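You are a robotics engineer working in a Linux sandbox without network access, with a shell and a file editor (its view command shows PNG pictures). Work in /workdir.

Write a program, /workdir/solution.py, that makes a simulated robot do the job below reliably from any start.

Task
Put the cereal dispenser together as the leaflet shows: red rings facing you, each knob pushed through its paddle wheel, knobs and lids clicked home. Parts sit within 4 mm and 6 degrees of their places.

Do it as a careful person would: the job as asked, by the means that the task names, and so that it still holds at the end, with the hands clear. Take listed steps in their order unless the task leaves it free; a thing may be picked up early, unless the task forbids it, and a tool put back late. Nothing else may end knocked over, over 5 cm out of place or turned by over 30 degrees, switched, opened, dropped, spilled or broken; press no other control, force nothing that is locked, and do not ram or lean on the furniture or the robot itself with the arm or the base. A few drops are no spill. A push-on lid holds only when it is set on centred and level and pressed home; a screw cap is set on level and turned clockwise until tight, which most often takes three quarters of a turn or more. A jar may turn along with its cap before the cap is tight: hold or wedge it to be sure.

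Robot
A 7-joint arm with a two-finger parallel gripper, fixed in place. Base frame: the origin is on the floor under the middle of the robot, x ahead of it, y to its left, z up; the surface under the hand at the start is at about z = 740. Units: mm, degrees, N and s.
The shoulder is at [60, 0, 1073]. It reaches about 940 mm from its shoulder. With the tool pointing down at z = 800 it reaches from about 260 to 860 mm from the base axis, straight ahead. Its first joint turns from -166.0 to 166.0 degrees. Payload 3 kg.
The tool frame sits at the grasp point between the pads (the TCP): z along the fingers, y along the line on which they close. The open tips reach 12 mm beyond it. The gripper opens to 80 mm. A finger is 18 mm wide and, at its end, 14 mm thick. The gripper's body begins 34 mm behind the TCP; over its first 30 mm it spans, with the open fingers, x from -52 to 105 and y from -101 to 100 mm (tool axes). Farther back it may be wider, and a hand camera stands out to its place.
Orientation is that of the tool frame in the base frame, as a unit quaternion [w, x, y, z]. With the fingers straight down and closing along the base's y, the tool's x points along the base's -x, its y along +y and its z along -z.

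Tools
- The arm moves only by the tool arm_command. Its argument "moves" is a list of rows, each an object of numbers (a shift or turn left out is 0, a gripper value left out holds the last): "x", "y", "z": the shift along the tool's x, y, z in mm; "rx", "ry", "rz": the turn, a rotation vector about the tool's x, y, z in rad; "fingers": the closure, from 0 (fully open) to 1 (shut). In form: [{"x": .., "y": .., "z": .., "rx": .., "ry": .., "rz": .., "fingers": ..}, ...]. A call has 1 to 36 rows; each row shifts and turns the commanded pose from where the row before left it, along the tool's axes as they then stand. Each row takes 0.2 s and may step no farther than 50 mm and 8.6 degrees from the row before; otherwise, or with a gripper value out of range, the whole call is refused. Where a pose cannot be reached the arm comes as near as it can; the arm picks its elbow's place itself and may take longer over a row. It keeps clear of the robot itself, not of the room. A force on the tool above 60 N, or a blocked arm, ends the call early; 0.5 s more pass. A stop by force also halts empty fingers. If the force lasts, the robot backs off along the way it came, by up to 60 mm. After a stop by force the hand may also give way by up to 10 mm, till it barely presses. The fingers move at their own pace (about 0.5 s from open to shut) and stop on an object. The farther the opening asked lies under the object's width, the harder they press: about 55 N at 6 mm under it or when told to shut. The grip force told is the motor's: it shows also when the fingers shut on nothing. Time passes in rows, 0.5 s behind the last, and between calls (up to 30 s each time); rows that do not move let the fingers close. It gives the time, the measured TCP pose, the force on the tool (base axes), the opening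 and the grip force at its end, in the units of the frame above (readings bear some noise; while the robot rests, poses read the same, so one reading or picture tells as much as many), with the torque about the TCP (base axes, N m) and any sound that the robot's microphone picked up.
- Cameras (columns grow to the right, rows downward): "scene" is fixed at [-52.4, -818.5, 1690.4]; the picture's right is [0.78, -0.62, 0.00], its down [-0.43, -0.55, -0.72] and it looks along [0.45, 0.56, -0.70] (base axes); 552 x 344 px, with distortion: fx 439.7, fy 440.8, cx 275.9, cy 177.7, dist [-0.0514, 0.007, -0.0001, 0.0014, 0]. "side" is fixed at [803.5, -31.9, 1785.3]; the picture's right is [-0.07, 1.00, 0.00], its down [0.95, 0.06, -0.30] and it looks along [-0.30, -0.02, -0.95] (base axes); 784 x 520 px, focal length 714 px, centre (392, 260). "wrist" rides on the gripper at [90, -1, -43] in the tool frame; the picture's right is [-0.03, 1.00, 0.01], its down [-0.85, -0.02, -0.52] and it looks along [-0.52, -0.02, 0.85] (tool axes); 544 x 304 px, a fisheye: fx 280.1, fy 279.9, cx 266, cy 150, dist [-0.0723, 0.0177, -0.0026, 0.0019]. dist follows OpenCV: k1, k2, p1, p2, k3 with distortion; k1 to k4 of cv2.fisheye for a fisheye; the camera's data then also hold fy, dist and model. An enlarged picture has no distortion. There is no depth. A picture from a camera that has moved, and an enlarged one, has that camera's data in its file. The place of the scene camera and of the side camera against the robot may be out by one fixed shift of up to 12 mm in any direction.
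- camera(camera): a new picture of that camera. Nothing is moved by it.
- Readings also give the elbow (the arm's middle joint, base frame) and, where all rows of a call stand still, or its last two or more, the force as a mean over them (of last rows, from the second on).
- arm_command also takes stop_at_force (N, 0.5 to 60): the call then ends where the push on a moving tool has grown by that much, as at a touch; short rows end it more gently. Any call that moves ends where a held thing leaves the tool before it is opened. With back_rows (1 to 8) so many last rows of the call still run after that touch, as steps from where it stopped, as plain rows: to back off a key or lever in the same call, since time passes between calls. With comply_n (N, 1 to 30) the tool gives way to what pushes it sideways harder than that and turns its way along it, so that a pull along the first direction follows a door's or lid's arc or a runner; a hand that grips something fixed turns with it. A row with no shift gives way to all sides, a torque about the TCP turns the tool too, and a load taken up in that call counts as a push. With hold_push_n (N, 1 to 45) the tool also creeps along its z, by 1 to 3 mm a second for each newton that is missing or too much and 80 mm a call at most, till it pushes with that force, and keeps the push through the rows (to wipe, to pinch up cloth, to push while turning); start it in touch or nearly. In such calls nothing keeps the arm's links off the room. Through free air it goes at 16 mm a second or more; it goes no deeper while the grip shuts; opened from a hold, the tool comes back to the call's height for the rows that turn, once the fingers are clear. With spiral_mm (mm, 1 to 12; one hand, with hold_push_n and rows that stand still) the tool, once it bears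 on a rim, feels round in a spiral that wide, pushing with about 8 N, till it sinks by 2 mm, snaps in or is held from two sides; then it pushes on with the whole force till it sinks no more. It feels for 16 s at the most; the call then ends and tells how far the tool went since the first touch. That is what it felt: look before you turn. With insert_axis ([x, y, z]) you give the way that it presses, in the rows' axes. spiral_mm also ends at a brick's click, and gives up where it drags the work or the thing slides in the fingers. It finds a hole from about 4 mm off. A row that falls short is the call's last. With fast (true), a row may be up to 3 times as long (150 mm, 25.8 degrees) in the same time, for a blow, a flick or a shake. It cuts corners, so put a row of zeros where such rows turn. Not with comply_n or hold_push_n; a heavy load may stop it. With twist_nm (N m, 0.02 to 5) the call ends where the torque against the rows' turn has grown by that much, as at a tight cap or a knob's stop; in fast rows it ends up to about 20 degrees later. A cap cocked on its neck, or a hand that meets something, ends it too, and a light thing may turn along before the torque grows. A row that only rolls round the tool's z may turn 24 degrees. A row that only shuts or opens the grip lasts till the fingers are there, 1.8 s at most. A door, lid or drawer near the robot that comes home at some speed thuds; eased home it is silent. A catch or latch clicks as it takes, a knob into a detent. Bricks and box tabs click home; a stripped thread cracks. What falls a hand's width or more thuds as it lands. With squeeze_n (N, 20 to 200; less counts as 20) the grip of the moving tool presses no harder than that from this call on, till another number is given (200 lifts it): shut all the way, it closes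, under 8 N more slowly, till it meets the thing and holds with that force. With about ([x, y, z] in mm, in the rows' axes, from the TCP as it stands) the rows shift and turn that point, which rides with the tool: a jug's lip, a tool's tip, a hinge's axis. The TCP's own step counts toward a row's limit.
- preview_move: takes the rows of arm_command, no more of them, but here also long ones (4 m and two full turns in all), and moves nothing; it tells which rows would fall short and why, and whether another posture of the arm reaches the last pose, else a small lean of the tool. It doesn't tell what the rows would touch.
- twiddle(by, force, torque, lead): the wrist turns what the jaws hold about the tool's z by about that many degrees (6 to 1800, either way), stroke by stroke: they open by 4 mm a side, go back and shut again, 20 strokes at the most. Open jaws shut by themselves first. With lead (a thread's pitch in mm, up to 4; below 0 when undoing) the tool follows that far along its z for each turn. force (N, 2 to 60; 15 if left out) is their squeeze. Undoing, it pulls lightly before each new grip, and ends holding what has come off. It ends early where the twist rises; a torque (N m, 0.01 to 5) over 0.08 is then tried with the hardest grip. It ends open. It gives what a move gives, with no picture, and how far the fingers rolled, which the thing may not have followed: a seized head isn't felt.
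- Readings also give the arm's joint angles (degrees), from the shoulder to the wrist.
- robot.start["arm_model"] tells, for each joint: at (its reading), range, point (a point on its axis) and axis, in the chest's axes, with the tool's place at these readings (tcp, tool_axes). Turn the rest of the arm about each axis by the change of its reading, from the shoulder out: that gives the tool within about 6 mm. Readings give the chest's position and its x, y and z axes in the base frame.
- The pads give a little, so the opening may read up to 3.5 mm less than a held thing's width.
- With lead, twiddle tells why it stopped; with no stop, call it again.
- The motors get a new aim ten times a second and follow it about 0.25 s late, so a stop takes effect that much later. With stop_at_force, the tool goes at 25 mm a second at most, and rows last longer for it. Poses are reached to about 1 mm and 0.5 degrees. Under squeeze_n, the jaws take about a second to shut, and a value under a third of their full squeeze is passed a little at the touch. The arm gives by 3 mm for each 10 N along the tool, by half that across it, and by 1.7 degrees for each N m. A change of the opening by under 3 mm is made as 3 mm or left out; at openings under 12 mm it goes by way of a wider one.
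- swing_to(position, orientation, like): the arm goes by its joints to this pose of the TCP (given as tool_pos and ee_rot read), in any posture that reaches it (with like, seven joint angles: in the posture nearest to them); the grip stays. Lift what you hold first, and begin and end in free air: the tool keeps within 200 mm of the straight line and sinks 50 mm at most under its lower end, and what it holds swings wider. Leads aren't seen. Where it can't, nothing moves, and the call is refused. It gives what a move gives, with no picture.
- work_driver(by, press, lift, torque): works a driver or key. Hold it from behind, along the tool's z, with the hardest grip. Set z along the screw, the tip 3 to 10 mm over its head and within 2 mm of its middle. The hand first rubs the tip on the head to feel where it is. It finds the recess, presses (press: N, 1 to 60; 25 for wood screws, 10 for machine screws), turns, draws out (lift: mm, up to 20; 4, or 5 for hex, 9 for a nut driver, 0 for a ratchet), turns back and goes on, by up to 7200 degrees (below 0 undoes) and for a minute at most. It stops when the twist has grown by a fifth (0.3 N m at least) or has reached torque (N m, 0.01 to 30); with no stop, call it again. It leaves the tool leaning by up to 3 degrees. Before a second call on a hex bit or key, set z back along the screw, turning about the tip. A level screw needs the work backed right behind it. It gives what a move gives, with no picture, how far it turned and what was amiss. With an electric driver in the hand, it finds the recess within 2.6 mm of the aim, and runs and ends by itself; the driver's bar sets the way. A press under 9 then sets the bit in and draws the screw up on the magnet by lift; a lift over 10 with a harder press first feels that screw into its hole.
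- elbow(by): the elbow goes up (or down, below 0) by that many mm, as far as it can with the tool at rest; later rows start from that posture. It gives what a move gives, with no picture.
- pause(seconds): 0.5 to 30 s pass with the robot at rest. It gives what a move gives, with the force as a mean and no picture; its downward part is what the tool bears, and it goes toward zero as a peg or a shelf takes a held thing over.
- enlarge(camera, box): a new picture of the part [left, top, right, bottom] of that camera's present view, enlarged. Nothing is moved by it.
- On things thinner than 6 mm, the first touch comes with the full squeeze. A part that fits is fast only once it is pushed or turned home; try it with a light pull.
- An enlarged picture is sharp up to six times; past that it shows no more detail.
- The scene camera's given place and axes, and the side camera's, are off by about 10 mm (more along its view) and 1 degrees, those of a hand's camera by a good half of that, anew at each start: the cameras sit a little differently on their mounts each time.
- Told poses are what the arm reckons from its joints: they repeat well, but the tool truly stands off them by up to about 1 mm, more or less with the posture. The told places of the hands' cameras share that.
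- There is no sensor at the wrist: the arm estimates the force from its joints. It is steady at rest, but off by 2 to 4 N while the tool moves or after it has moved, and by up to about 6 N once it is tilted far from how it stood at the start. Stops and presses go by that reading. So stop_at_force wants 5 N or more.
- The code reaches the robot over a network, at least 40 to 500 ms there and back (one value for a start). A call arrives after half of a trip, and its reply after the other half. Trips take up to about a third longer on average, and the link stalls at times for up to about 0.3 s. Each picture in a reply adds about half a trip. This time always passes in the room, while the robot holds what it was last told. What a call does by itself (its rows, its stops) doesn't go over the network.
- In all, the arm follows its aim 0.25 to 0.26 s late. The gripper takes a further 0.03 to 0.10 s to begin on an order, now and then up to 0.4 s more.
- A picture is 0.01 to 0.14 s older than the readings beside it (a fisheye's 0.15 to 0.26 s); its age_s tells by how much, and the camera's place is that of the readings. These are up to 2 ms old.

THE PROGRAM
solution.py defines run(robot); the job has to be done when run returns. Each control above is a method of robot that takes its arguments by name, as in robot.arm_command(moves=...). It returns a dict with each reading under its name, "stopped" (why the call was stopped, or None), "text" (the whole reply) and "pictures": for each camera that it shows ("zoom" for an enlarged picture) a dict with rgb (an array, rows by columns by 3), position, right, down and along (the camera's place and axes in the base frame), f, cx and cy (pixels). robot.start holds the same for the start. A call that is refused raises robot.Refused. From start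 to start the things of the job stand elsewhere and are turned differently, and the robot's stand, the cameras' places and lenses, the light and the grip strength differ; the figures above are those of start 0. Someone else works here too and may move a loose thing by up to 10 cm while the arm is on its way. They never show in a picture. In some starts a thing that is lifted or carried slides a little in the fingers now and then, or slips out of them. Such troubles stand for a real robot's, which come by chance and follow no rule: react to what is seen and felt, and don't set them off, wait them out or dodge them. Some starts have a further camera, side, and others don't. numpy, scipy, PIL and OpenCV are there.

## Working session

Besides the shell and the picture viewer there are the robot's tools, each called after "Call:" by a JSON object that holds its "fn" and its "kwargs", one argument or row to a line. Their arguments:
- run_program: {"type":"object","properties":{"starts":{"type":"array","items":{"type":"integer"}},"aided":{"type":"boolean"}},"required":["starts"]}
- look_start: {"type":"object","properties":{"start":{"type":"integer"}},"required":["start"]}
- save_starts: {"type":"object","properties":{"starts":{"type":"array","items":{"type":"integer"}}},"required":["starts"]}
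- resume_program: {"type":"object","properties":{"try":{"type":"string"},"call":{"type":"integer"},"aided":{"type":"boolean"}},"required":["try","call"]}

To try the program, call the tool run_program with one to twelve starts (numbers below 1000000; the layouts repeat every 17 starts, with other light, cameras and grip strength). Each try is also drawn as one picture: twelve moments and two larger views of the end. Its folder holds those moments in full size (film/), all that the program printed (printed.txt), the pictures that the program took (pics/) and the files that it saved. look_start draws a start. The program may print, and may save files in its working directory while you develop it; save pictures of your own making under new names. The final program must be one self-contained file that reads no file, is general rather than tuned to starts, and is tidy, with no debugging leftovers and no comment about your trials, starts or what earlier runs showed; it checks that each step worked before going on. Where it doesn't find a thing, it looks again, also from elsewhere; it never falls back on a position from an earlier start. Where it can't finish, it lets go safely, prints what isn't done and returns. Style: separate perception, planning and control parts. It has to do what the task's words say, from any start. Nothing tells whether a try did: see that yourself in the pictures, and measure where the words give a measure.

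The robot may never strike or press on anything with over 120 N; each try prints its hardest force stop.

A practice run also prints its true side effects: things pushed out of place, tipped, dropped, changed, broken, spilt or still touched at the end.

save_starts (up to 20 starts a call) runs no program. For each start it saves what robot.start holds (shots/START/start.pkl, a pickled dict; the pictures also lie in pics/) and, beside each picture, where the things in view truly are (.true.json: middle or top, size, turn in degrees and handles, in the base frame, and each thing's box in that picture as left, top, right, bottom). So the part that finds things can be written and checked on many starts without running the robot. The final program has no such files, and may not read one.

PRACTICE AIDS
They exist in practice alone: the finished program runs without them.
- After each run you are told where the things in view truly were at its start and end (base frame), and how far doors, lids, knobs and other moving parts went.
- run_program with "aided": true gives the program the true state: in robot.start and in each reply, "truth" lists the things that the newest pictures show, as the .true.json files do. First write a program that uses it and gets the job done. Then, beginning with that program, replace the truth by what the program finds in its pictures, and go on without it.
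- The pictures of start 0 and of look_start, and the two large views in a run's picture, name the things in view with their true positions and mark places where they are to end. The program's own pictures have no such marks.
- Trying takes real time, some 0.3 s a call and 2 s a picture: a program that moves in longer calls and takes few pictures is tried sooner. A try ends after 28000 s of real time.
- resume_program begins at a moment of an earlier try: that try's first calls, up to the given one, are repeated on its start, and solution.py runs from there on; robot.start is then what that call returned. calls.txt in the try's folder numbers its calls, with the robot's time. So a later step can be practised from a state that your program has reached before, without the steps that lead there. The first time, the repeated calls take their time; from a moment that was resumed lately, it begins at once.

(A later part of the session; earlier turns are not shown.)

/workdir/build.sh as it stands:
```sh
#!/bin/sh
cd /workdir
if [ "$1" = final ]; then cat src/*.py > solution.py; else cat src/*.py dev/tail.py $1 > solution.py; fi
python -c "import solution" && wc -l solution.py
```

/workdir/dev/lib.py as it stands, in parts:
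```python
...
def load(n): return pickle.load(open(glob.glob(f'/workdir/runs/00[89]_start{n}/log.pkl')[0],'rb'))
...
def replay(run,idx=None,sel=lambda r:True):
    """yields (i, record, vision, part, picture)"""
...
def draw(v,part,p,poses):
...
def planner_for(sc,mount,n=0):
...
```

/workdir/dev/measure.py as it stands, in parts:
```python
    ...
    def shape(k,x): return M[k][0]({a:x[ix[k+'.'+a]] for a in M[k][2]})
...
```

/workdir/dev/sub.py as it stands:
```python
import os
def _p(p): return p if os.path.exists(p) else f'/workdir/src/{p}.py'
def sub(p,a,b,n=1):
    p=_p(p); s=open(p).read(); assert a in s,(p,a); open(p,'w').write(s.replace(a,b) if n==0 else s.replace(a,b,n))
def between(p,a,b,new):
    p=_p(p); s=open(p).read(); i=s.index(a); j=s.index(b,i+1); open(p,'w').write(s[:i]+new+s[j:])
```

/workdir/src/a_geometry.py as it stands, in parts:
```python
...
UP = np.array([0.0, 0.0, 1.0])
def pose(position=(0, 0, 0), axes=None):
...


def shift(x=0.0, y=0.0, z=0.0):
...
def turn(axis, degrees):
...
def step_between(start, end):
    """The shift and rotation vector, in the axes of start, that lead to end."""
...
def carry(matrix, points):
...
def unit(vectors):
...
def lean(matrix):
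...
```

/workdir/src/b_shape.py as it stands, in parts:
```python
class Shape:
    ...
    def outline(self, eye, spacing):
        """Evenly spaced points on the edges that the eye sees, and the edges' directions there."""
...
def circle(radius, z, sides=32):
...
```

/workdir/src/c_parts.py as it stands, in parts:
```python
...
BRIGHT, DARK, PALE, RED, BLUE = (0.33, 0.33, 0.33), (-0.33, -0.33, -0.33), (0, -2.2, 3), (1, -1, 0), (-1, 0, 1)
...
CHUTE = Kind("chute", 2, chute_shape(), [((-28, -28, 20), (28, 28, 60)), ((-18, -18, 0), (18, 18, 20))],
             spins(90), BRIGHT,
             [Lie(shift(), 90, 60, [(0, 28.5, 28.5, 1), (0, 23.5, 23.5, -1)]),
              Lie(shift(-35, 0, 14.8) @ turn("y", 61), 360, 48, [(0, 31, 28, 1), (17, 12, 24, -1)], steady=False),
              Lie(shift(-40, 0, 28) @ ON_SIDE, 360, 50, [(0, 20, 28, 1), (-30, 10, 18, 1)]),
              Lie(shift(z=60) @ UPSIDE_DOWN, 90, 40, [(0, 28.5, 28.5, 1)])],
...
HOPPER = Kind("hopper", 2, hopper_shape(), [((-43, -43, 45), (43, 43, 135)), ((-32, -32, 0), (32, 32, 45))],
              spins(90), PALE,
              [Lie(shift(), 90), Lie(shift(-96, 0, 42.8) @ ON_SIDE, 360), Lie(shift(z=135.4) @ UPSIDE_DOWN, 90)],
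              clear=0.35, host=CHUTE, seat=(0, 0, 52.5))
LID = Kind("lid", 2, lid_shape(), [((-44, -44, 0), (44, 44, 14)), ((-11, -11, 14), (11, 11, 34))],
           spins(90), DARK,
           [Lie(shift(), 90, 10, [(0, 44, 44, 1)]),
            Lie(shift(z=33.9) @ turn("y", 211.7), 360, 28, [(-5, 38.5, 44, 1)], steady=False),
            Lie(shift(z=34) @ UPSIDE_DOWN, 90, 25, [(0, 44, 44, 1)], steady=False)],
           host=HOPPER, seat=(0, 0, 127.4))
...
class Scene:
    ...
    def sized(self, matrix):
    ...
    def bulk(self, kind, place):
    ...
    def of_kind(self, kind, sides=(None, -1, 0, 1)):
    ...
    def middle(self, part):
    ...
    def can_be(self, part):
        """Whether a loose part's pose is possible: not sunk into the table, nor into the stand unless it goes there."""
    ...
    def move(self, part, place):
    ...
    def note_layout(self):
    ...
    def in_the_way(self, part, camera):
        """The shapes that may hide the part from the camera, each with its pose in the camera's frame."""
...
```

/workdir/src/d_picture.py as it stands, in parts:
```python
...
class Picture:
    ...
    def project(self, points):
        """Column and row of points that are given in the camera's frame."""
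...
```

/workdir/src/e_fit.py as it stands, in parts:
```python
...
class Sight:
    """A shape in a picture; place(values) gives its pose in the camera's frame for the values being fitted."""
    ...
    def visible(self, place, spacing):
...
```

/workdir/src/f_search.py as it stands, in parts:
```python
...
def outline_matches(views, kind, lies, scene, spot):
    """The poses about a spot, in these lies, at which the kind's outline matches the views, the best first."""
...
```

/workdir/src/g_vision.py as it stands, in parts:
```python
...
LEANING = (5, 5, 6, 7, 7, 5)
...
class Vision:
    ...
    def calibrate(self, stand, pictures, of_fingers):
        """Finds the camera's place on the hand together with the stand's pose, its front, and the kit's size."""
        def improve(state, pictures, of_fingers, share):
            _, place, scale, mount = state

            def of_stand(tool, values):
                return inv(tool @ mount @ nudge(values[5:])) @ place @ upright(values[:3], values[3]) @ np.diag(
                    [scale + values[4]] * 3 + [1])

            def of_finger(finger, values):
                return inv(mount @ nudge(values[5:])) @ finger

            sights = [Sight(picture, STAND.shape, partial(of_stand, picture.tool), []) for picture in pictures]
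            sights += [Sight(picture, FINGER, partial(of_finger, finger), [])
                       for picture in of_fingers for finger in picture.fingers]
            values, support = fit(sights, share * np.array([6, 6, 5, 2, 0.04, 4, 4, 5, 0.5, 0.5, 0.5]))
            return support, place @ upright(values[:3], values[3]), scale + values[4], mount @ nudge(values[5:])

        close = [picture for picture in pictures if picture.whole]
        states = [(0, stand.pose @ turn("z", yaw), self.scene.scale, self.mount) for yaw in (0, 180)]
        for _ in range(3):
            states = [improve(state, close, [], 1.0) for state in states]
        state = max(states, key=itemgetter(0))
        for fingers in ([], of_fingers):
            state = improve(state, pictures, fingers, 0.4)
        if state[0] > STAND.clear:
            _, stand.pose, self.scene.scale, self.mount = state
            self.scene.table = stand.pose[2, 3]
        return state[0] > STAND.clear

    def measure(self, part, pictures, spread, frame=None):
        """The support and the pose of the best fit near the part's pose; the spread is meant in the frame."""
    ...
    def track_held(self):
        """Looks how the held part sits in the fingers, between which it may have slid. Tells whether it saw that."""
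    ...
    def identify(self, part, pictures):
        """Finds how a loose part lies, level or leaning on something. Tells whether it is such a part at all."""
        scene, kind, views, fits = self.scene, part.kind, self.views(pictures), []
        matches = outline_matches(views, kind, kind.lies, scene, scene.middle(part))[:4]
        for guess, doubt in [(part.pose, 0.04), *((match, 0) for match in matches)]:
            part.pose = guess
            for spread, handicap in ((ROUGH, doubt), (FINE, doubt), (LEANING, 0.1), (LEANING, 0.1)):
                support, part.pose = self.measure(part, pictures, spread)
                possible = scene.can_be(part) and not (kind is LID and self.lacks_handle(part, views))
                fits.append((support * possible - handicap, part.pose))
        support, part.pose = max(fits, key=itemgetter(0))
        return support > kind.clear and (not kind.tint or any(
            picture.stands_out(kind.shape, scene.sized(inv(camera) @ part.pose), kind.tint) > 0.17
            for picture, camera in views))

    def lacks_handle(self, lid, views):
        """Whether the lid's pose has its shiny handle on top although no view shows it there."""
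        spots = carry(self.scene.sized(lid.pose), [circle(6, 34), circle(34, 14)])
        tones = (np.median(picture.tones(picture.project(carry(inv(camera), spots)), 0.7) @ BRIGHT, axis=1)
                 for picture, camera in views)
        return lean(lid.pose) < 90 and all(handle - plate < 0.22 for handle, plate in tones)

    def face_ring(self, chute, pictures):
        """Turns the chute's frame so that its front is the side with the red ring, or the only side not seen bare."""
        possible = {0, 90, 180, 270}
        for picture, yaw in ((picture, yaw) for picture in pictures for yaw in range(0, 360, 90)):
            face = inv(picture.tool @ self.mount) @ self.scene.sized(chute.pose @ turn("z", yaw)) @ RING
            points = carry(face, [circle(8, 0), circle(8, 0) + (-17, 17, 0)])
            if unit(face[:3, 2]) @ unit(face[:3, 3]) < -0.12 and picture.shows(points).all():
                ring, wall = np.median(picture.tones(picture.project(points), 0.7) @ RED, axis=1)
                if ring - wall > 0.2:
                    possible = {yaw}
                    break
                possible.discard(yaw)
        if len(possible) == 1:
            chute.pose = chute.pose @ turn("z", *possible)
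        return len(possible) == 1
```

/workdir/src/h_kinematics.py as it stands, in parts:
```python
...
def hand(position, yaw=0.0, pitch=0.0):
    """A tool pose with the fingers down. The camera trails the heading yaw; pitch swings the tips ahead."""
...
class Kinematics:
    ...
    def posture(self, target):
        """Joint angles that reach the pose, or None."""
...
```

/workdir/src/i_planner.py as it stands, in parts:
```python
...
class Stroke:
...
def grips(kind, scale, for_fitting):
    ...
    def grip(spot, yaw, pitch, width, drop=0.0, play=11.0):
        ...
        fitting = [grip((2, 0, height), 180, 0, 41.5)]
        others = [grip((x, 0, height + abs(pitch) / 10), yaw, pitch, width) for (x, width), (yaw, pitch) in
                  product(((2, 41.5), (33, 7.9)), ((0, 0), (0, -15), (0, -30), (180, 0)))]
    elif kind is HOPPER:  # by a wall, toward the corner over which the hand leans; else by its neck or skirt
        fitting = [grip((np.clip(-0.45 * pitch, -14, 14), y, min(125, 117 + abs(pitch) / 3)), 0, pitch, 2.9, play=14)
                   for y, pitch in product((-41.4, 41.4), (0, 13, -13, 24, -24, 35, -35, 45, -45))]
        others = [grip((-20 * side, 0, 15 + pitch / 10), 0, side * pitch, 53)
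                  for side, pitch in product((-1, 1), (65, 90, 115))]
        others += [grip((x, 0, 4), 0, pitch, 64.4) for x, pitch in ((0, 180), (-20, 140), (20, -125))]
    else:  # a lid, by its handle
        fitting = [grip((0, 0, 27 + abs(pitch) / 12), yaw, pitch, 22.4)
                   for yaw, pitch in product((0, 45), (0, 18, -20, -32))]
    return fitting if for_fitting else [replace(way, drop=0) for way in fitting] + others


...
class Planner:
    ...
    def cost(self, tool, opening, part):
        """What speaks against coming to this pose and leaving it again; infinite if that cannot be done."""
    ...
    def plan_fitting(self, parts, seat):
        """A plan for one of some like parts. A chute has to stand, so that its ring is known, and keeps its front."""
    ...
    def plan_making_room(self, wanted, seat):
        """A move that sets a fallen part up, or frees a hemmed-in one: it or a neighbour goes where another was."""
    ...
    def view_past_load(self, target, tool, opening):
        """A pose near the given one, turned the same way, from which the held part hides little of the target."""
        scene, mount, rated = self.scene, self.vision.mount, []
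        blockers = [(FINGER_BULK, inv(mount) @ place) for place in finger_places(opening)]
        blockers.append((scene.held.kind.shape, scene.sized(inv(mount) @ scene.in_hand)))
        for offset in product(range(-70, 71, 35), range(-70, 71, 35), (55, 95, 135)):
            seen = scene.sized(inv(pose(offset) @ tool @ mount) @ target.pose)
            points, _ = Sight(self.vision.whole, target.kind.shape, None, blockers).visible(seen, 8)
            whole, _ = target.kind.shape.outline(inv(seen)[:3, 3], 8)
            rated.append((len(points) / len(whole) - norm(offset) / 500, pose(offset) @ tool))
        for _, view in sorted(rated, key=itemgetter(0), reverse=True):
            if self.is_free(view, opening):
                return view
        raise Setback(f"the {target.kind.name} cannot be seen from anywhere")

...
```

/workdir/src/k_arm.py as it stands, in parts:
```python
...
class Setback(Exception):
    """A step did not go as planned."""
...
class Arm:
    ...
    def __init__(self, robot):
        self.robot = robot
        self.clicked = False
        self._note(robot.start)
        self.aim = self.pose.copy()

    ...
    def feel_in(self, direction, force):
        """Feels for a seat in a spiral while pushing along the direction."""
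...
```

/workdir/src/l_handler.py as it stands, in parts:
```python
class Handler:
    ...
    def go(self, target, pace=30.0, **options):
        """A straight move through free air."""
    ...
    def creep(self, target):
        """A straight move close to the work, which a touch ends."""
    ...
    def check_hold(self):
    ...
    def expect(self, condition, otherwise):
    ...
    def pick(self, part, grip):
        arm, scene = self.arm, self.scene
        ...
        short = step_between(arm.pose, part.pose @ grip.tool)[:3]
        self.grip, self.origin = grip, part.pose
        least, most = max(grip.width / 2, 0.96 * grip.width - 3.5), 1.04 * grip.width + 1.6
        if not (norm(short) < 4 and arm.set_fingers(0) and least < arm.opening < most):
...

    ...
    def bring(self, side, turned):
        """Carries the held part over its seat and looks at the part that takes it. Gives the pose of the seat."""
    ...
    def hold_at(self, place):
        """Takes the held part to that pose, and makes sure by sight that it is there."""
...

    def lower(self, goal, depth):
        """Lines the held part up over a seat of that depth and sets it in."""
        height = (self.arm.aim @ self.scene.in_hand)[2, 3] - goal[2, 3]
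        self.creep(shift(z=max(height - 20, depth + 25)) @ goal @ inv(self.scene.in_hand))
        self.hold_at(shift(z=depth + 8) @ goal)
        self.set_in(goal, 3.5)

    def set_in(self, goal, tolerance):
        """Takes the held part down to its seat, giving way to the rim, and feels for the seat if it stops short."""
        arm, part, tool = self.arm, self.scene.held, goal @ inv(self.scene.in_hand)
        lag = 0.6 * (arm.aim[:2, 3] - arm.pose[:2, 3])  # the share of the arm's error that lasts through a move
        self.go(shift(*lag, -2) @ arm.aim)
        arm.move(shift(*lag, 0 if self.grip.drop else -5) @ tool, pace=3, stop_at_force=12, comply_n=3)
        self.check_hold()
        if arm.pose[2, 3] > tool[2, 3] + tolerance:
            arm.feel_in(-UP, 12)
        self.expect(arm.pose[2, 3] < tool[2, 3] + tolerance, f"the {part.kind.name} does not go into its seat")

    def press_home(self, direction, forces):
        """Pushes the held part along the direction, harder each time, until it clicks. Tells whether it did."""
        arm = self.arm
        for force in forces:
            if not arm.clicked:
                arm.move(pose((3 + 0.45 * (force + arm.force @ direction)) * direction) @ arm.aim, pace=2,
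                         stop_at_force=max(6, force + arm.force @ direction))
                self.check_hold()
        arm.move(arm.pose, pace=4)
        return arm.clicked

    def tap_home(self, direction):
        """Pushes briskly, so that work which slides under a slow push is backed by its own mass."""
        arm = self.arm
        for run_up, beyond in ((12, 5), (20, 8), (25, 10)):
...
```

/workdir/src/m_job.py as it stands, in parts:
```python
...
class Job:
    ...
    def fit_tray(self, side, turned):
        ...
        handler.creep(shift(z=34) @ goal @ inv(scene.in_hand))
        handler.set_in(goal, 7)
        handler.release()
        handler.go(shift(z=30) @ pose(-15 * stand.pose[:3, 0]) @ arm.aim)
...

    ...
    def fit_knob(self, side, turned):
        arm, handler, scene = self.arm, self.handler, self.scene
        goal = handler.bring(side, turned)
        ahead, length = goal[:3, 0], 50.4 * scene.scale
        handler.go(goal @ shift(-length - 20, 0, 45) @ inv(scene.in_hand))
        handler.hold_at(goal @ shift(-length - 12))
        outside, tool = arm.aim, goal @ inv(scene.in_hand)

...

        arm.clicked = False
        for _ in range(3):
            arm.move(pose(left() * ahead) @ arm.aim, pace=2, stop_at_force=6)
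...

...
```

```bash
cd /workdir && cat src/f_search.py src/e_fit.py | cut -c1-130; cat dev/resume.py; grep -n '^def ' dev/lib.py dev/sub.py
```

```text
CELL = 3.0  # the size of a pixel in a plan of the table


def slopes_of(image, signed):
    """An image's slopes as complex numbers; unsigned ones have their angle doubled, so that opposites agree."""
    slopes = (cv2.Sobel(image, -1, 1, 0) + 1j * cv2.Sobel(image, -1, 0, 1)) / 8
    return slopes if signed else slopes ** 2 / (np.abs(slopes) + 1e-9)


def channels(numbers):
    return np.dstack([numbers.real, numbers.imag]).astype(np.float32)


def plan_edges(views, kind, grid):
    """The directions of the edges in the kind's tint that the views agree on, over a level grid of points."""
    total, weights = 0, 1e-9
    for picture, camera in views:
        points = carry(inv(camera), grid)
        slopes = slopes_of(picture.tones(picture.project(points), 0.7) @ (kind.tint or BRIGHT), kind.tint)
        steepness = np.abs(unit(grid - camera[:3, 3])[..., 2])
        weight = cv2.erode(picture.shows(points).astype(np.uint8), np.ones((3, 3))) * steepness ** 6
        total = total + weight * slopes / np.hypot(np.abs(slopes), 0.04)
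        weights = weights + weight
    return channels(total / weights)


def plan_template(kind, lie, scale, yaw):
    """The directions of the edges in the plan of a part that lies that way."""
    half = int(scale * max(np.hypot(middle + x, y) for middle, x, y, _ in lie.plan) / CELL) + 4
    image = np.zeros((2 * half + 1,) * 2)
    for middle, half_x, half_y, sign in lie.plan:
        corners = carry(turn("z", yaw) @ shift(middle), oblong(half_x, half_y, 0))[:, :2] * scale / CELL + half
        image += sign * cv2.fillConvexPoly(np.zeros_like(image), np.rint(corners * 16).astype(np.int32), 1, shift=4)
    slopes = slopes_of(cv2.GaussianBlur(image, (0, 0), 0.6 + half / 40), kind.tint)
    return channels(slopes / np.abs(slopes).sum())


def plan_matches(views, kind, lie, scene, count):
    """The poses on the table at which the lie's plan matches the views best, each with its score."""
    xs, ys = np.arange(120, 1080, CELL), np.arange(-660, 840, CELL)
    grid = np.stack(np.meshgrid(xs, ys, scene.table + scene.scale * lie.plan_height), -1)[:, :, 0]
    edges = plan_edges(views, kind, grid)
    yaws = np.arange(0, lie.symmetry, 6.0)
    templates = [plan_template(kind, lie, scene.scale, yaw) for yaw in yaws]
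    scores = np.array([sum(cv2.filter2D(edges[..., axis], -1, template[..., axis], borderType=cv2.BORDER_CONSTANT)
                           for axis in (0, 1)) for template in templates])
    best, matches = scores.max(0) * scene.may_hold(kind, grid), []
    for _ in range(count):
        row, column = np.unravel_index(best.argmax(), best.shape)
        matches.append((best[row, column], scene.laid(lie, grid[row, column], yaws[scores[:, row, column].argmax()])))
        cv2.circle(best, (int(column), int(row)), 7, -1, -1)
    return matches


def outline_contrast(picture, shape, place, offsets, grain):
    """How clear the edges under a shape's outline are, for each shift of its pose in the camera's frame."""
    points, directions = shape.outline(inv(place)[:3, 3], 3 * grain)
    points, along = carry(place, points), unit(directions @ place[:3, :3].T)
    moved = points + offsets[:, None]
    blur = np.ceil(0.3 * grain * picture.focal / norm(place[:3, 3]))

    def contrast(way):
        one, other = (picture.tones(picture.project(moved + side * way), blur) for side in (grain, -grain))
        return np.sum((one - other) ** 2, axis=-1)

    across = contrast(unit(np.cross(points, along)))
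    return np.mean(picture.shows(moved) * across / (across + 4 * contrast(along) + 0.004), axis=1)


def outline_matches(views, kind, lies, scene, spot):
    """The poses about a spot, in these lies, at which the kind's outline matches the views, the best first."""
    grain = np.ptp(kind.bulk, axis=0).max() / 22
    offsets = 1.5 * grain * np.array(list(product(range(-8, 9), range(-8, 9), [0])))
    views = sorted(views, key=lambda view: -unit(carry(inv(view[1]), spot))[2])[:3]
    rated = []
    for lie in lies:
        for yaw in range(0, lie.symmetry, 10):
            place = scene.laid(lie, spot, yaw)
            scores = sum(outline_contrast(picture, kind.shape, scene.sized(inv(camera) @ place),
                                          offsets @ camera[:3, :3], grain) for picture, camera in views)
            rated.append((scores.max(), scene.laid(lie, spot + offsets[scores.argmax()], yaw)))
    return [place for _, place in sorted(rated, key=itemgetter(0), reverse=True)]


def guesses(views, kind, scene, fallen):
    """Rough poses of things that may be parts of that kind, as laid out or also fallen, each with a weight."""
    lies = kind.lies if fallen else kind.lies[:1]
    if not lies[0].plan:
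        tiles = np.array(list(product(range(250, 1100, 140), range(-600, 850, 140), [scene.table + 70])))
        for spot in tiles[(scene.overhang(tiles) < 200) & (scene.wall_gap(tiles) > -30)]:
            yield 1.0, outline_matches(views, kind, lies, scene, spot)[0]
        return
    for lie in lies:
        for score, place in plan_matches(views, kind, lie, scene, 5 if lies[1:] else 8):
            middle = scene.middle(Part(kind, place))
            yield score, outline_matches(views, kind, lies, scene, middle)[0] if fallen else place


def table_end(views, middle):
    """A frame on the table's left end, with y pointing off the table: the clearest long line left of the middle."""
    offsets, rated = np.arange(330, 900, CELL), []
    for yaw in np.arange(-30, 30.1, 0.75):
        grid = carry(upright(middle, yaw), np.stack(np.meshgrid(np.linspace(-260, 200, 40), offsets, 0), -1)[:, :, 0])
        scores = 0
        for picture, camera in views:
            points = carry(inv(camera), grid)
            tones, shown = picture.tones(picture.project(points), 0.7), picture.shows(points)
            steps = (tones[4:] - tones[:-4]) * (shown[4:] & shown[:-4])[..., None]
            scores = scores + norm(np.median(steps, axis=1), axis=1)
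        rated.append((scores.max(), upright(middle, yaw) @ shift(y=offsets[2 + scores.argmax()])))
    return max(rated, key=itemgetter(0))[1]


@dataclass
class Sight:
    """A shape in a picture; place(values) gives its pose in the camera's frame for the values being fitted."""
    picture: Picture
    shape: Shape
    place: object
    blockers: list  # other shapes, each with its pose in the camera's frame

    def visible(self, place, spacing):
        points, directions = self.shape.outline(inv(place)[:3, 3], spacing)
        seen = self.picture.shows(carry(place, points))
        for shape, its_place in self.blockers:
            back = inv(its_place)
            seen[seen] = ~shape.hides(back[:3, 3], carry(back @ place, points[seen]))
        return points[seen], directions[seen]

    def measure(self, values, spread, share):
        """Searches for edges across the outline, as far as that share of the spread can move it.

        Gives, in strides of the search: each point's motion per unit of spread, and its edges with their clarity.
        """
        place, project = self.place(values), self.picture.project
        corners = self.shape.triangles.reshape(-1, 3)
        pixel = norm(carry(place, corners.mean(0))) / self.picture.focal
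        points, directions = self.visible(place, max(3 * pixel, np.ptp(corners, axis=0).max() / 70))
        if len(points) < 8:
            return None
        pixels = project(carry(place, points))
        normals = unit(project(carry(place, points + 0.1 * directions)) - pixels)[:, ::-1] * (1, -1)
        moved = [project(carry(self.place(values + step), points)) - pixels for step in np.diag(spread) / 100]
        motion = 100 * np.einsum("kij,ij->ik", np.array(moved), normals)
        reach = 2.2 * share * np.percentile(norm(motion, axis=1), 80)
        stride = round(max(1.0, 0.22 / pixel, reach / 16), 1)
        offsets, clarity = self.picture.edges_across(pixels, normals, reach, stride)
        return motion / stride, offsets / stride, clarity


def agreement(offsets, clarity, predicted, width):
    return (clarity * np.exp(-0.5 * ((offsets - predicted[..., None]) / width) ** 2)).max(-1)


def settle(motion, offsets, clarity, step, so_far, widths):
    """Least squares that weighs each edge by how well it already agrees; values are in units of the spread."""
    for width in widths:
        misses = offsets - (motion @ step)[:, None]
        weights = clarity * np.exp(-0.5 * (misses / width) ** 2)
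        weights /= (weights.sum(1, keepdims=True) + 0.15) * 6 * width ** 2
        stiffness = motion.T @ (motion * weights.sum(1)[:, None]) + np.eye(len(step))
        step = step + np.linalg.solve(stiffness, motion.T @ (weights * misses).sum(1) - so_far - step)
    return step


def likely_steps(motion, offsets, clarity, share):
    """Out of many trial steps, the few that put most of the outline on edges."""
    thin = slice(None, None, max(1, len(motion) // 250))
    motion, offsets, clarity = motion[thin], offsets[thin], clarity[thin]
    trials = share * np.random.default_rng(0).standard_normal((3000, motion.shape[1]))
    table = agreement(offsets, clarity, np.arange(-25.0, 26)[:, None], 1.8)
    cells = np.clip(np.rint(trials @ motion.T).astype(int) + 25, 0, 50)
    return trials[np.argsort(-np.take_along_axis(table, cells, 0).mean(1))[:8]]


def fit(sights, spread):
    """The values, each expected within its spread of zero, that lay the shapes on the pictures' edges.

    With them comes their support: the mean clarity of the edges under the fitted outline. It is less where the
    edges of one direction are missing, as they are for a part that was slid along its own side.
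    """
    spread = np.asarray(spread, float)
    so_far = np.zeros(len(spread))
    for share in (1.0, 0.3, 0.08, 0.0):
        measured = [found for sight in sights if (found := sight.measure(so_far * spread, spread, share))]
        if not measured:
            return 0 * spread, 0.0
        motion, offsets, clarity = map(np.concatenate, zip(*measured))
        starts = [0 * spread, *(likely_steps(motion, offsets, clarity, share) if share > 0.1 else [])]
        steps = [settle(motion, offsets, clarity, start, so_far, (2.2, 1.8, 1.5, 1.2, 1, 1, 1)) for start in starts]
        supports = [agreement(offsets, clarity, motion @ step, 1.2).mean() for step in steps]
        best = np.argmax([support - 0.002 * norm(so_far + step) ** 2 for support, step in zip(supports, steps)])
        so_far = so_far + steps[best]
    agreed = agreement(offsets, clarity, motion @ steps[best], 1.2)
    ways = (motion[:, :2] / spread[:2] @ circle(1, 0)[:, :2].T) ** 2
    return so_far * spread, min(supports[best], 1.5 * np.min(agreed @ ways / (ways.sum(0) + 1e-9)))


# resume.py RUN OVERLAY_INDEX -> /tmp/x.py preloading the scene known at that picture (for resume_program)
exec(open('/workdir/dev/lib.py').read())
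run,idx=sys.argv[1],int(sys.argv[2]); d=pickle.load(open(f'/workdir/runs/{run}/fits.pkl','rb'))['pics']
parts=lambda r:[(n,P.tolist(),s) for n,P,s in r['others']]+[(r['kind'],r['found'].tolist(),0 if r['kind']=='stand' else None)]
first=next(r for r in d if len(r['others'])==11); r=d[idx]
w=[l.split() for l in open(f'/workdir/runs/{run}/log.txt') if l.startswith('wall')][0]
st=pickle.load(open('/workdir/shots/0/start.pkl','rb'))
open('/tmp/x.py','w').write(f'''
_ji=Job.__init__
def _j(self,robot):
    robot.start=dict(robot.start,pictures=robot.camera(camera="wrist")["pictures"]); robot.start.setdefault("arm_model",{st["arm_model"]!r})
    _ji(self,robot); sc=self.scene; K={{k.name:k for k in KINDS}}
    sc.scale={r["scale"]}; sc.table={r["table"]}; self.vision.mount=np.array({r["mount"].tolist()}); sc.wall=turn("z",{w[1]})@shift(y={w[3]})
    sc.parts=[Part(K[n],np.array(P),s) for n,P,s in {parts(first)}]; sc.note_layout()
    sc.parts=[Part(K[n],np.array(P),s) for n,P,s in {parts(r)}]; self.stand=sc.of_kind(STAND)[0]
Job.__init__=_j
''')
dev/lib.py:5:def load(n): return pickle.load(open(glob.glob(f'/workdir/runs/00[89]_start{n}/log.pkl')[0],'rb'))
dev/lib.py:6:def true_scene(truth):
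dev/lib.py:16:def overlay(im,sight,values,col=(0,255,255),k=1):
dev/lib.py:22:def replay(run,idx=None,sel=lambda r:True):
dev/lib.py:32:def draw(v,part,p,poses):
dev/lib.py:38:def planner_for(sc,mount,n=0):
dev/lib.py:41:def why(pl,T,g,part):
dev/lib.py:51:def wholes(run,idx,v):
dev/sub.py:2:def _p(p): return p if os.path.exists(p) else f'/workdir/src/{p}.py'
dev/sub.py:3:def sub(p,a,b,n=1):
dev/sub.py:5:def between(p,a,b,new):
```

```bash
cd /workdir && sed -n 22,60p dev/lib.py | cut -c1-220; cat dev/sub.py; cat src/a_geometry.py | sed -n 1,93p | grep -n 'def \|import' ; grep -i 'wheel' runs/052_start121/printed.txt | head -3; ls runs/052_start121 | grep -v '^o' 
```

```text
def replay(run,idx=None,sel=lambda r:True):
    """yields (i, record, vision, part, picture)"""
    d=pickle.load(open(f'/workdir/runs/{run}/fits.pkl','rb')); whole=Picture(d['whole'])
    for i,r in enumerate(d['pics']):
        if (idx is not None and i not in idx) or not sel(r): continue
        data=dict(r['data'],rgb=cv2.imdecode(r['png'],1)); p=Picture(data,None if data.get('model')=='fisheye' else whole); p.tool=r['tool']; p.fingers=r['fingers']
        for pl in p.fingers: p.cover(FINGER_BULK,inv(r['mount'])@pl)
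        v=Vision.__new__(Vision); v.mount=r['mount']; v.whole=whole; v.scene=sc=Scene(); sc.scale=r['scale']; sc.table=r['table']
        part=Part(BYNAME[r['kind']],r['pose'],0 if r['kind']=='stand' else None); sc.parts=[Part(BYNAME[n],P,s) for n,P,s in r['others']]+[part]
        yield i,r,v,part,p
def draw(v,part,p,poses):
    cam=p.tool@v.mount; im=p.rgb[...,::-1].copy()
    for P,col in zip(poses,((0,255,255),(0,0,255),(255,255,0))):
        pl=v.scene.sized(inv(cam)@P); pts,_=Sight(p,part.kind.shape,None,v.scene.in_the_way(part,cam)).visible(pl,8*norm(pl[:3,3])/p.focal)
        for u in p.project(carry(pl,pts)): cv2.circle(im,tuple(np.rint(u*16).astype(int).tolist()),12,col,-1,cv2.LINE_AA,4)
    return im
def planner_for(sc,mount,n=0):
    v=Vision.__new__(Vision); v.mount=mount; v.scene=sc; st=pickle.load(open(f'/workdir/shots/{n}/start.pkl','rb')); v.whole=Picture(st['pictures']['wrist'])
    return Planner(st,sc,v)
def why(pl,T,g,part):
    sc=pl.scene; q=pl.kinematics.posture(T)
    if q is None: return 'noIK'
    if pl.above(T,HOVER)[0] is None: return 'noIKhover'
    m,r=pl.kinematics.forearm(q)
    sets=dict(body=(carry(T,pl.body[pl.body[:,0]>-35]),0),block=(carry(T,pl.body[pl.body[:,0]<-35]),0),cam=(carry(T,pl.camera+pl.vision.mount[:3,3]),0),arm=(m,r),fing=(np.concatenate([carry(T@p,FINGER_BULK.triangles[:,0]
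    o=[f'{n}-{p.kind.name[-5:]}' for n,(P,r) in sets.items() for p in sc.parts if p is not part and (sc.distance_to(p,P)-r).min()<2]
    o+=[n+'-table' for n in('body','block','cam') if sets[n][0][:,2].min()<sc.table+2]
    return '+'.join(o) or 'ok'
import json
def wholes(run,idx,v):
    out=[]; st=pickle.load(open(f'/workdir/runs/{run}/fits.pkl','rb')); r=st['pics'][0]
    told_mount=inv(r['tool'])@Picture(dict(r['data'],rgb=np.zeros((9,9,3)))).told
    for i in idx:
        f=f'/workdir/runs/{run}/pics/{i:03d}_wrist'; d=json.load(open(f+'.json')); d['rgb']=cv2.imread(f+'.png')[...,::-1]
        p=Picture(d); p.tool=p.told@inv(told_mount)
        for pl in finger_places(14): p.cover(FINGER_BULK,inv(v.mount)@pl)
        out.append(p)
    return out
import os
def _p(p): return p if os.path.exists(p) else f'/workdir/src/{p}.py'
def sub(p,a,b,n=1):
    p=_p(p); s=open(p).read(); assert a in s,(p,a); open(p,'w').write(s.replace(a,b) if n==0 else s.replace(a,b,n))
def between(p,a,b,new):
    p=_p(p); s=open(p).read(); i=s.index(a); j=s.index(b,i+1); open(p,'w').write(s[:i]+new+s[j:])
6:from collections import Counter
7:from contextlib import suppress
8:from dataclasses import dataclass, replace
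9:from functools import partial
10:from itertools import chain, islice, product
11:from operator import itemgetter
13:import cv2
14:import numpy as np
15:from numpy.linalg import inv, norm
16:from scipy.optimize import least_squares
17:from scipy.spatial import ConvexHull
18:from scipy.spatial.transform import Rotation
27:def pose(position=(0, 0, 0), axes=None):
35:def shift(x=0.0, y=0.0, z=0.0):
39:def turn(axis, degrees):
43:def nudge(step):
48:def step_between(start, end):
54:def gap(one, other):
60:def carry(matrix, points):
64:def unit(vectors):
68:def wrap(degrees, period=360.0):
72:def bearing(vector):
76:def heading(matrix):
80:def lean(matrix):
84:def upright(position, yaw):
88:def lattice(low, high, spacing):
Setback: the paddle wheel is not in its place.
Setback: not found: paddle wheel.
Setback: not found: paddle wheel.
calls.txt
film
film.png
fits.pkl
log.txt
pics
printed.txt
solution.py
```

```bash
cd /workdir && cat > /tmp/t1.py <<'E'
exec(open('/workdir/dev/lib.py').read())
R=list(replay('052_start121',[89,90])); v=R[1][2]; part=R[1][3]; pics=[r[4] for r in R]; sc=v.scene
seat=R[1][1]['before']; print(seat[:3,3])
out=[]
for rise,(ax,ang) in product((10,22),[('y',0),('y',20),('y',-20),('x',20),('x',-20)]):
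    part.pose=shift(z=rise)@seat@turn(ax,ang); s=[]
    for spread in (LEANING,LEANING,LEANING):
        sup,part.pose=v.measure(part,pics,spread); s.append(round(sup,2))
    print(rise,ax,ang,s,np.round(step_between(seat,part.pose),1)); out.append((sup,part.pose))
part.pose=max(out,key=lambda e:e[0])[1]
cv2.imwrite('/tmp/m.png',cv2.resize(np.hstack([draw(v,part,p,[part.pose]) for p in pics]),None,fx=.6,fy=.6))
pl=planner_for(sc,v.mount)
for P in sc.of_kind(CHUTE): print(P.side)
plan=pl.plan_fitting([part],seat); print(plan and (plan[1].drop, np.round(part.pose@plan[1].tool,2)))
E
python /tmp/t1.py
```

```text
[516.98 301.78 888.64]
10 y 0 [np.float64(0.33), np.float64(0.67), np.float64(0.67)] [ -1.5  -0.7  21.3   3.1 -35.8   1. ]
10 y 20 [np.float64(0.22), np.float64(0.22), np.float64(0.22)] [-0.8 -0.4  5.8 -1.6 21.   0. ]
10 y -20 [np.float64(0.67), np.float64(0.67), np.float64(0.67)] [ -1.5  -0.7  21.3   3.5 -35.8   1.2]
10 x 20 [np.float64(0.21), np.float64(0.66), np.float64(0.67)] [ -1.5  -0.7  21.3  23.8 -35.3   7.7]
10 x -20 [np.float64(0.27), np.float64(0.67), np.float64(0.67)] [ -1.5  -0.8  21.3 -18.6 -35.5  -6. ]
22 y 0 [np.float64(0.32), np.float64(0.67), np.float64(0.67)] [ -1.5  -0.8  21.3   3.5 -35.8   1.1]
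22 y 20 [np.float64(0.21), np.float64(0.22), np.float64(0.22)] [-0.8 -0.6  5.9  1.  21.  -0.9]
22 y -20 [np.float64(0.67), np.float64(0.67), np.float64(0.67)] [ -1.5  -0.7  21.3   3.2 -35.8   1.1]
22 x 20 [np.float64(0.32), np.float64(0.66), np.float64(0.66)] [ -1.5  -0.7  21.3  22.3 -35.3   7.2]
22 x -20 [np.float64(0.29), np.float64(0.67), np.float64(0.67)] [ -1.5  -0.8  21.3 -17.5 -35.5  -5.6]
-1
1
(30.166666666666668, array([[ -0.96,  -0.25,   0.15, 531.42],
       [ -0.21,   0.95,   0.21, 302.67],
       [ -0.2 ,   0.17,  -0.97, 922.73],
       [  0.  ,   0.  ,   0.  ,   1.  ]]))
```

View /tmp/m.png

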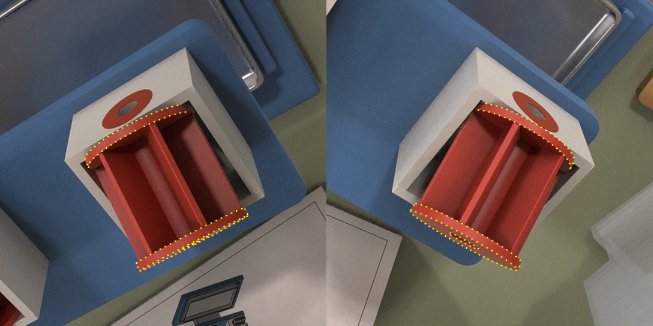

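```bash
cd /workdir && cat > /tmp/e.py <<'E'
exec(open('/workdir/dev/sub.py').read())
sub('e_fit','''    def measure(self, values, spread, share):
''','''    def share_in_view(self, place):
        return len(self.visible(place, 8)[0]) / len(self.shape.outline(inv(place)[:3, 3], 8)[0])

    def measure(self, values, spread, share):
''')
sub('i_planner','''            points, _ = Sight(self.vision.whole, target.kind.shape, None, blockers).visible(seen, 8)
            whole, _ = target.kind.shape.outline(inv(seen)[:3, 3], 8)
            rated.append((len(points) / len(whole) - norm(offset) / 500, pose(offset) @ tool))
''','''            share = Sight(self.vision.whole, target.kind.shape, None, blockers).share_in_view(seen)
            rated.append((share - norm(offset) / 500, pose(offset) @ tool))
''')
sub('g_vision','''        matches = outline_matches(views, kind, kind.lies, scene, scene.middle(part))[:4]
''','''        matches = outline_matches(views, kind, kind.lies, scene, scene.middle(part))[:4]
        if scene.middle(part)[2] > scene.table + 100:  # on the dispenser it may lie across a rim
            matches += [shift(z=15) @ part.pose @ turn("y", tilt) for tilt in (0, 20, -20)]
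''')
sub('g_vision','''                possible = scene.can_be(part) and not (kind is LID and self.lacks_handle(part, views))
''','''                possible = scene.can_be(part) and not (self.is_hidden(part, views) or self.lacks_handle(part, views))
''')
between('g_vision','''    def lacks_handle(self, lid, views):''','''    def face_ring''','''    def is_hidden(self, part, views):
        """Whether the views show too little of the part's pose to bear it out."""
        return all(Sight(picture, part.kind.shape, None, self.scene.in_the_way(part, camera)).share_in_view(
            self.scene.sized(inv(camera) @ part.pose)) < 0.25 for picture, camera in views)

    def lacks_handle(self, part, views):
        """Whether the pose has a lid's shiny handle on top although no view shows it there."""
        spots = carry(self.scene.sized(part.pose), [circle(6, 34), circle(34, 14)])
        tones = (np.median(picture.tones(picture.project(carry(inv(camera), spots)), 0.7) @ BRIGHT, axis=1)
                 for picture, camera in views)
        return part.kind is LID and lean(part.pose) < 90 and all(handle - plate < 0.22 for handle, plate in tones)

''')
between('l_handler','''    def lower(self, goal, depth):''','''    def press_home''','''    def lower(self, goal, depth):
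        """Lines the held part up over a seat of that depth and sets it in; anew if it catches on the rim."""
        arm, scene = self.arm, self.scene
        height = (arm.aim @ scene.in_hand)[2, 3] - goal[2, 3]
        self.creep(shift(z=max(height - 20, depth + 25)) @ goal @ inv(scene.in_hand))
        for _ in range(3):
            self.hold_at(shift(z=depth + 8) @ goal)
            lined_up = arm.aim
            if self.set_in(goal, 3.5):
                return
            self.go(shift(z=lined_up[2, 3] - arm.aim[2, 3]) @ arm.aim, pace=5)
        raise Setback(f"the {scene.held.kind.name} does not go into its seat")

    def set_in(self, goal, tolerance):
        """Takes the held part down to its seat, giving way to the rim. Tells whether it got there.

        If it stops short, it feels for the seat, and then looks whether the part went in or gave in the fingers.
        """
        arm, scene, kind, tool = self.arm, self.scene, self.scene.held.kind, goal @ inv(self.scene.in_hand)
        lag = 0.6 * (arm.aim[:2, 3] - arm.pose[:2, 3])  # the share of the arm's error that lasts through a move
        self.go(shift(*lag, -2) @ arm.aim)
        arm.move(shift(*lag, 0 if self.grip.drop else -5) @ tool, pace=3, stop_at_force=12, comply_n=3)
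        self.check_hold()
        if arm.pose[2, 3] < tool[2, 3] + tolerance:
            return True
        arm.feel_in(-UP, 12)
        self.check_hold()
        self.vision.track_held()
        heights = (scene.bulk(kind, arm.pose @ scene.in_hand) - scene.bulk(kind, goal))[:, 2]
        return arm.clicked or heights.mean() < tolerance and heights.max() < tolerance + 2

''')
sub('l_handler','''        self.grip, self.origin = grip, part.pose
''','''        self.grip, self.origin, arm.clicked = grip, part.pose, False
''')
sub('m_job','''        arm.clicked = False
        for _ in range(3):''','''        for _ in range(3):''')
sub('m_job','''        goal = handler.bring(side, turned)
        self.arm.clicked = False
        handler.lower(shift(z=2) @ goal, 7)
''','''        handler.lower(shift(z=2) @ handler.bring(side, turned), 7)
''')
sub('m_job','''        handler.set_in(goal, 7)
''','''        handler.expect(handler.set_in(goal, 7), "the crumb tray does not go between the rails")
''')
sub('k_arm','''        self.clicked = False
''','''        self.clicked = False  # whether something has clicked home since the last part was taken up
''')
E
python /tmp/e.py && ./build.sh && grep -n "clicked" src/*.py | cut -c1-140; grep -h -o 'heard: [a-z ,]*' runs/0[345]*/log.txt | sort | uniq -c; cat > /tmp/t1.py <<'E'
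exec(open('/workdir/dev/lib.py').read())
R=list(replay('052_start121',[89,90])); v=R[1][2]; part=R[1][3]; pics=[r[4] for r in R]; sc=v.scene
seat=part.pose=R[1][1]['before']; sc.parts.remove(part)
print(v.identify(part,pics),np.round(step_between(seat,part.pose),1))
E
python /tmp/t1.py
```

```text
2033 solution.py
src/k_arm.py:30:        self.clicked = False  # whether something has clicked home since the last part was taken up
src/k_arm.py:40:        self.clicked |= any(sound in reply["text"] for sound in ("snap", "click"))
src/l_handler.py:106:        self.grip, self.origin, arm.clicked = grip, part.pose, False
src/l_handler.py:175:        return arm.clicked or heights.mean() < tolerance and heights.max() < tolerance + 2
src/l_handler.py:181:            if not arm.clicked:
src/l_handler.py:186:        return arm.clicked
src/l_handler.py:192:            if not arm.clicked:
src/l_handler.py:198:        return arm.clicked
     97 heard: snap
     95 heard: snap 
      6 heard: thud 
True [ -1.4  -0.7  21.3   2.3 -35.8   0.8]
```

```bash
cd /workdir && grep -n '^==\|^!!' runs/052_start143/log.txt | tail -12 | cut -c1-120; grep -n 'hopper sup' runs/052_start143/log.txt | tail -4 | cut -c1-140; grep -h 'hopper\*\? sup' runs/052_start143/log.txt | head -3 | cut -c1-140; grep -A6 'set_in arm_c stop12' runs/052_start137/log.txt | grep -B1 -A4 'hold12' | cut -c1-150 | head -14
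```

```text
368:== hopper 1
369:!! SETBACK install/fetch the hopper cannot be reached
403:== hopper 1
404:!! SETBACK install/fetch the hopper cannot be reached
438:== hopper 1
439:!! SETBACK install/fetch the hopper cannot be reached
473:== hopper 1
474:!! SETBACK install/fetch the hopper cannot be reached
509:== hopper 1
510:!! SETBACK install/fetch the hopper cannot be reached
544:== hopper 1
545:!! SETBACK install/fetch the hopper cannot be reached
481:    o126 hopper sup 0.60 [-1.2  0.2  0.9  0.1  0.5 -0.4] at [724.2  40.7 901.2] -17.9
507:    o132 hopper sup 0.76 [0. 0. 0. 0. 0. 0.] at [961.2 271.4 743.3] 4.8
516:    o134 hopper sup 0.60 [-1.1  0.4  1.   0.1  0.5 -0.4] at [724.5  40.8 901.3] -17.9
542:    o140 hopper sup 0.76 [ 0.  0.  0.  0.  0. -0.] at [960.9 271.4 743.4] 4.8
    o1 hopper sup 0.75 [ 0. -0.  0.  0.  0. -0.] at [894.7 297.7 743.3] 7.7
    o3 hopper sup 0.61 [0. 0. 0. 0. 0. 0.] at [798.6 493.  743.5] 69.1
    o72 hopper sup 0.79 [-0.3 -0.6  0.   0.   0.   0.1] at [894.4 297.1 743.3] 7.8
  364 t516 lower/set_in arm_c stop12 comp3 [729.3, 22.7, 998.2] F [0.2, 0.2, -1.1] w 2.7  stopped in row 7: the force on the tool changed by as much a
  365 t533 lower/set_in arm_c hold12 spir4 [729.9, 23.9, 992.4] F [-3.5, -1.1, 6.5] w 2.7  the tool went since the first touch: [0.8, 1.2, -0.3]
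  366 t535 fit_hopper/release arm_c  [729.9, 23.7, 992.3] F [-1.4, -1.1, -0.5] w 16.8  
  367 t536 install/back_off arm_c  [729.8, 23.5, 1027.8] F [0.1, -0.7, -0.5] w 16.8  
  368 t537 hover/travel arm_c  [729.6, 23.5, 1058.7] F [1.2, -0.3, -0.4] w 16.8  
  369 t538 travel/swing swing  [729.6, 23.4, 1072.2] F [0.6, -0.5, -0.3] w 16.8  
--
  396 t575 lower/set_in arm_c stop12 comp3 [679.6, 200.6, 1002.4] F [-0.4, -0.6, -1.8] w 2.7  stopped in row 7: the force on the tool changed by as mu
  397 t592 lower/set_in arm_c hold12 spir4 [675.3, 198.9, 997.5] F [1.2, 0.6, 6.6] w 2.7  the tool went since the first touch: [-4.4, -1.8, -0.3]
  398 t594 fit_hopper/release arm_c  [675.4, 199.1, 997.7] F [-0.6, -2.1, -0.7] w 16.8  
  399 t595 install/back_off arm_c  [665.0, 194.9, 1030.3] F [-0.7, -1.7, -1.9] w 16.8  
  400 t596 hover/travel arm_c  [665.3, 195.2, 1060.2] F [-0.3, 0.1, -1.1] w 16.8  
  401 t597 travel/swing swing  [664.7, 195.1, 1075.5] F [0.9, -0.7, -0.5] w 16.8  
```

```bash
cd /workdir && python - <<'E'
exec(open('/workdir/dev/sub.py').read())
sub('l_handler','0 if self.grip.drop else -5) @ tool','0 if self.grip.drop else -2.5) @ tool')
E
./build.sh; cat > /tmp/t1.py <<'E'
exec(open('/workdir/dev/lib.py').read())
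R=list(replay('052_start143',[140])); v=R[0][2]; part=R[0][3]; sc=v.scene; print(sc.scale)
pl=planner_for(sc,v.mount)
for lo in (36,30):
  pl.kinematics.low[3]=lo
  for x,z,p in ((-14,125,35),(-14,125,45),(-22,130,35),(-22,130,42),(-25,129,35),(-26,126,30),(-20,131,50)):
    T=part.pose@hand(sc.scale*np.array((x,-41.4,z)),0,p); m=0
    for d in range(30,-40,-2):
        if pl.kinematics.posture(pose(d*unit(T[:3,3]*(1,1,0)))@T) is not None: m=d; break
    print(lo,x,z,p,'margin',m, round(pl.cost(T,17,part),1))
E
python /tmp/t1.py
```

```text
2033 solution.py
1.0635990724505193
36 -14 125 35 margin -16 inf
36 -14 125 45 margin -2 inf
36 -22 130 35 margin -6 inf
36 -22 130 42 margin 4 7.7
36 -25 129 35 margin -4 inf
36 -26 126 30 margin -12 inf
36 -20 131 50 margin 8 inf
30 -14 125 35 margin -14 inf
30 -14 125 45 margin 0 inf
30 -22 130 35 margin -4 inf
30 -22 130 42 margin 6 7.7
30 -25 129 35 margin -2 inf
30 -26 126 30 margin -10 inf
30 -20 131 50 margin 10 inf
```

```bash
cd /workdir && python - <<'E'
exec(open('/workdir/dev/sub.py').read())
sub('i_planner','''        others += [grip((x, 0, 4), 0, pitch, 64.4) for x, pitch in ((0, 180), (-20, 140), (20, -125))]
''','''        others += [grip((x, 0, 4), 0, pitch, 64.4) for x, pitch in ((0, 180), (-20, 140), (20, -125))]
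        others += [grip((-21, y, 130), 0, 43, 2.9, play=14) for y in (-41.4, 41.4)]
''')
E
./build.sh; cat > /tmp/t1.py <<'E'
exec(open('/workdir/dev/lib.py').read())
R=list(replay('052_start143',[140])); v=R[0][2]; part=R[0][3]; sc=v.scene
d=pickle.load(open('/workdir/runs/052_start143/fits.pkl','rb'))['pics']
first=next(i for i,r in enumerate(d) if len(r['others'])==11); v0=next(replay('052_start143',[first]))[2]; v0.scene.note_layout(); sc.spots=v0.scene.spots; sc.note_layout()
pl=planner_for(sc,v.mount)
m=pl.plan_making_room(part,sc.seat(HOPPER,1)); print(m and (m[0][0].kind.name,m[1][:3,3],m[0][1].tool[:3,3]))
E
python /tmp/t1.py; sed -n 355,369p runs/052_start143/log.txt | cut -c1-130
```

```text
2034 solution.py
('hopper', array([584.67, 487.99, 743.91]), array([-22.34, -44.03, 138.27]))
  454 t675 travel/swing swing  [473.4, -125.1, 1084.2] F [-2.1, 0.4, 0.0] w 14.3  
  457 t679 travel/swing swing  [639.6, -113.5, 1084.0] F [-1.7, -0.7, 0.2] w 14.3  
  460 t684 travel/swing swing  [446.8, 451.3, 1084.4] F [-2.4, 0.1, -0.5] w 14.3  
  461 t687 look_at/travel arm_c stop12 [450.7, 511.5, 1083.5] F [-1.6, -0.9, -0.6] w 14.3  
  464 t689 look_at/travel arm_c  [447.2, 452.1, 1083.3] F [-1.3, -0.2, -0.7] w 14.3  
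  465 t691 travel/swing swing  [603.4, 441.6, 1088.2] F [-2.2, -0.6, 1.4] w 14.3  
  466 t694 look_at/travel arm_c stop12 [606.4, 491.3, 1088.7] F [-1.4, -1.2, -0.4] w 14.3  
  469 t697 look_at/travel arm_c  [603.1, 443.1, 1088.1] F [-1.1, 0.1, 0.0] w 14.3  
  470 t698 travel/swing swing  [666.5, 432.1, 1108.5] F [-2.8, -0.2, -0.3] w 14.3  
  473 t730 travel/swing swing  [781.8, 317.9, 1068.0] F [-3.6, 0.4, 1.9] w 14.3  
  476 t734 travel/swing swing  [760.7, 181.8, 1176.7] F [-1.2, -0.7, 0.1] w 14.3  
    o100 hopper sup 0.75 [0. 0. 0. 0. 0. 0.] at [961.  271.4 743.2] 4.8
   id hopper True lie 0 lean 0 floor -1
== hopper 1
!! SETBACK install/fetch the hopper cannot be reached
```

```bash
cd /workdir && python dev/resume.py 052_start143 100 && ./build.sh /tmp/x.py
```

```text
2043 solution.py
```

Call:
{"fn": "resume_program", "kwargs": {
  "try": "052_start143",
  "call": 476
}}

```text
start 143: the program ran to its end; ended at 1000 s after 164 calls; force stops 0; side effects: none; picture: runs/053_start143/film.png
truly, at the start (base frame, mm): dispenser stand middle [736.0, 99.0, 804.0], turned -107.0 degrees; crumb tray middle [542.0, 179.0, 753.0], turned -98.0 degrees; chute middle [546.0, 341.0, 775.0], turned -88.0 degrees; paddle wheel middle [727.0, 381.0, 775.0], turned 58.0 degrees; clear hopper middle [894.0, 298.0, 815.0], turned 8.0 degrees; chute middle [585.0, 488.0, 775.0], turned -96.0 degrees; paddle wheel middle [681.0, 310.0, 775.0], turned 58.0 degrees; clear hopper middle [798.0, 493.0, 815.0], turned 159.0 degrees; wing knob middle [517.0, -5.0, 752.0], turned -117.0 degrees; square lid middle [757.0, -226.0, 761.0], turned 165.0 degrees; wing knob middle [501.0, -131.0, 752.0], turned -97.0 degrees; square lid middle [634.0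, -158.0, 761.0], turned -89.0 degrees
truly, at the end (base frame, mm): dispenser stand middle [740.0, 97.0, 804.0], turned -107.0 degrees; crumb tray middle [730.0, 101.0, 770.0], turned -107.0 degrees; chute middle [725.0, 40.0, 876.0], turned -108.0 degrees; paddle wheel middle [726.0, 40.0, 894.0], turned 72.0 degrees; clear hopper middle [760.0, 154.0, 972.0], turned 163.0 degrees; chute middle [760.0, 154.0, 876.0], turned -108.0 degrees; paddle wheel middle [761.0, 153.0, 894.0], turned 72.0 degrees; clear hopper middle [725.0, 41.0, 972.0], turned 72.0 degrees; wing knob middle [742.0, 159.0, 894.0], turned -108.0 degrees; square lid middle [725.0, 41.0, 1054.0], turned -108.0 degrees; wing knob middle [707.0, 46.0, 894.0], turned -108.0 degrees; square lid middle [760.0, 154.0, 1054.0], turned -107.0 degrees
The dispenser is put together.
```

```bash
cd /workdir && python dev/resume.py 052_start121 80 && ./build.sh /tmp/x.py
```

```text
2043 solution.py
```

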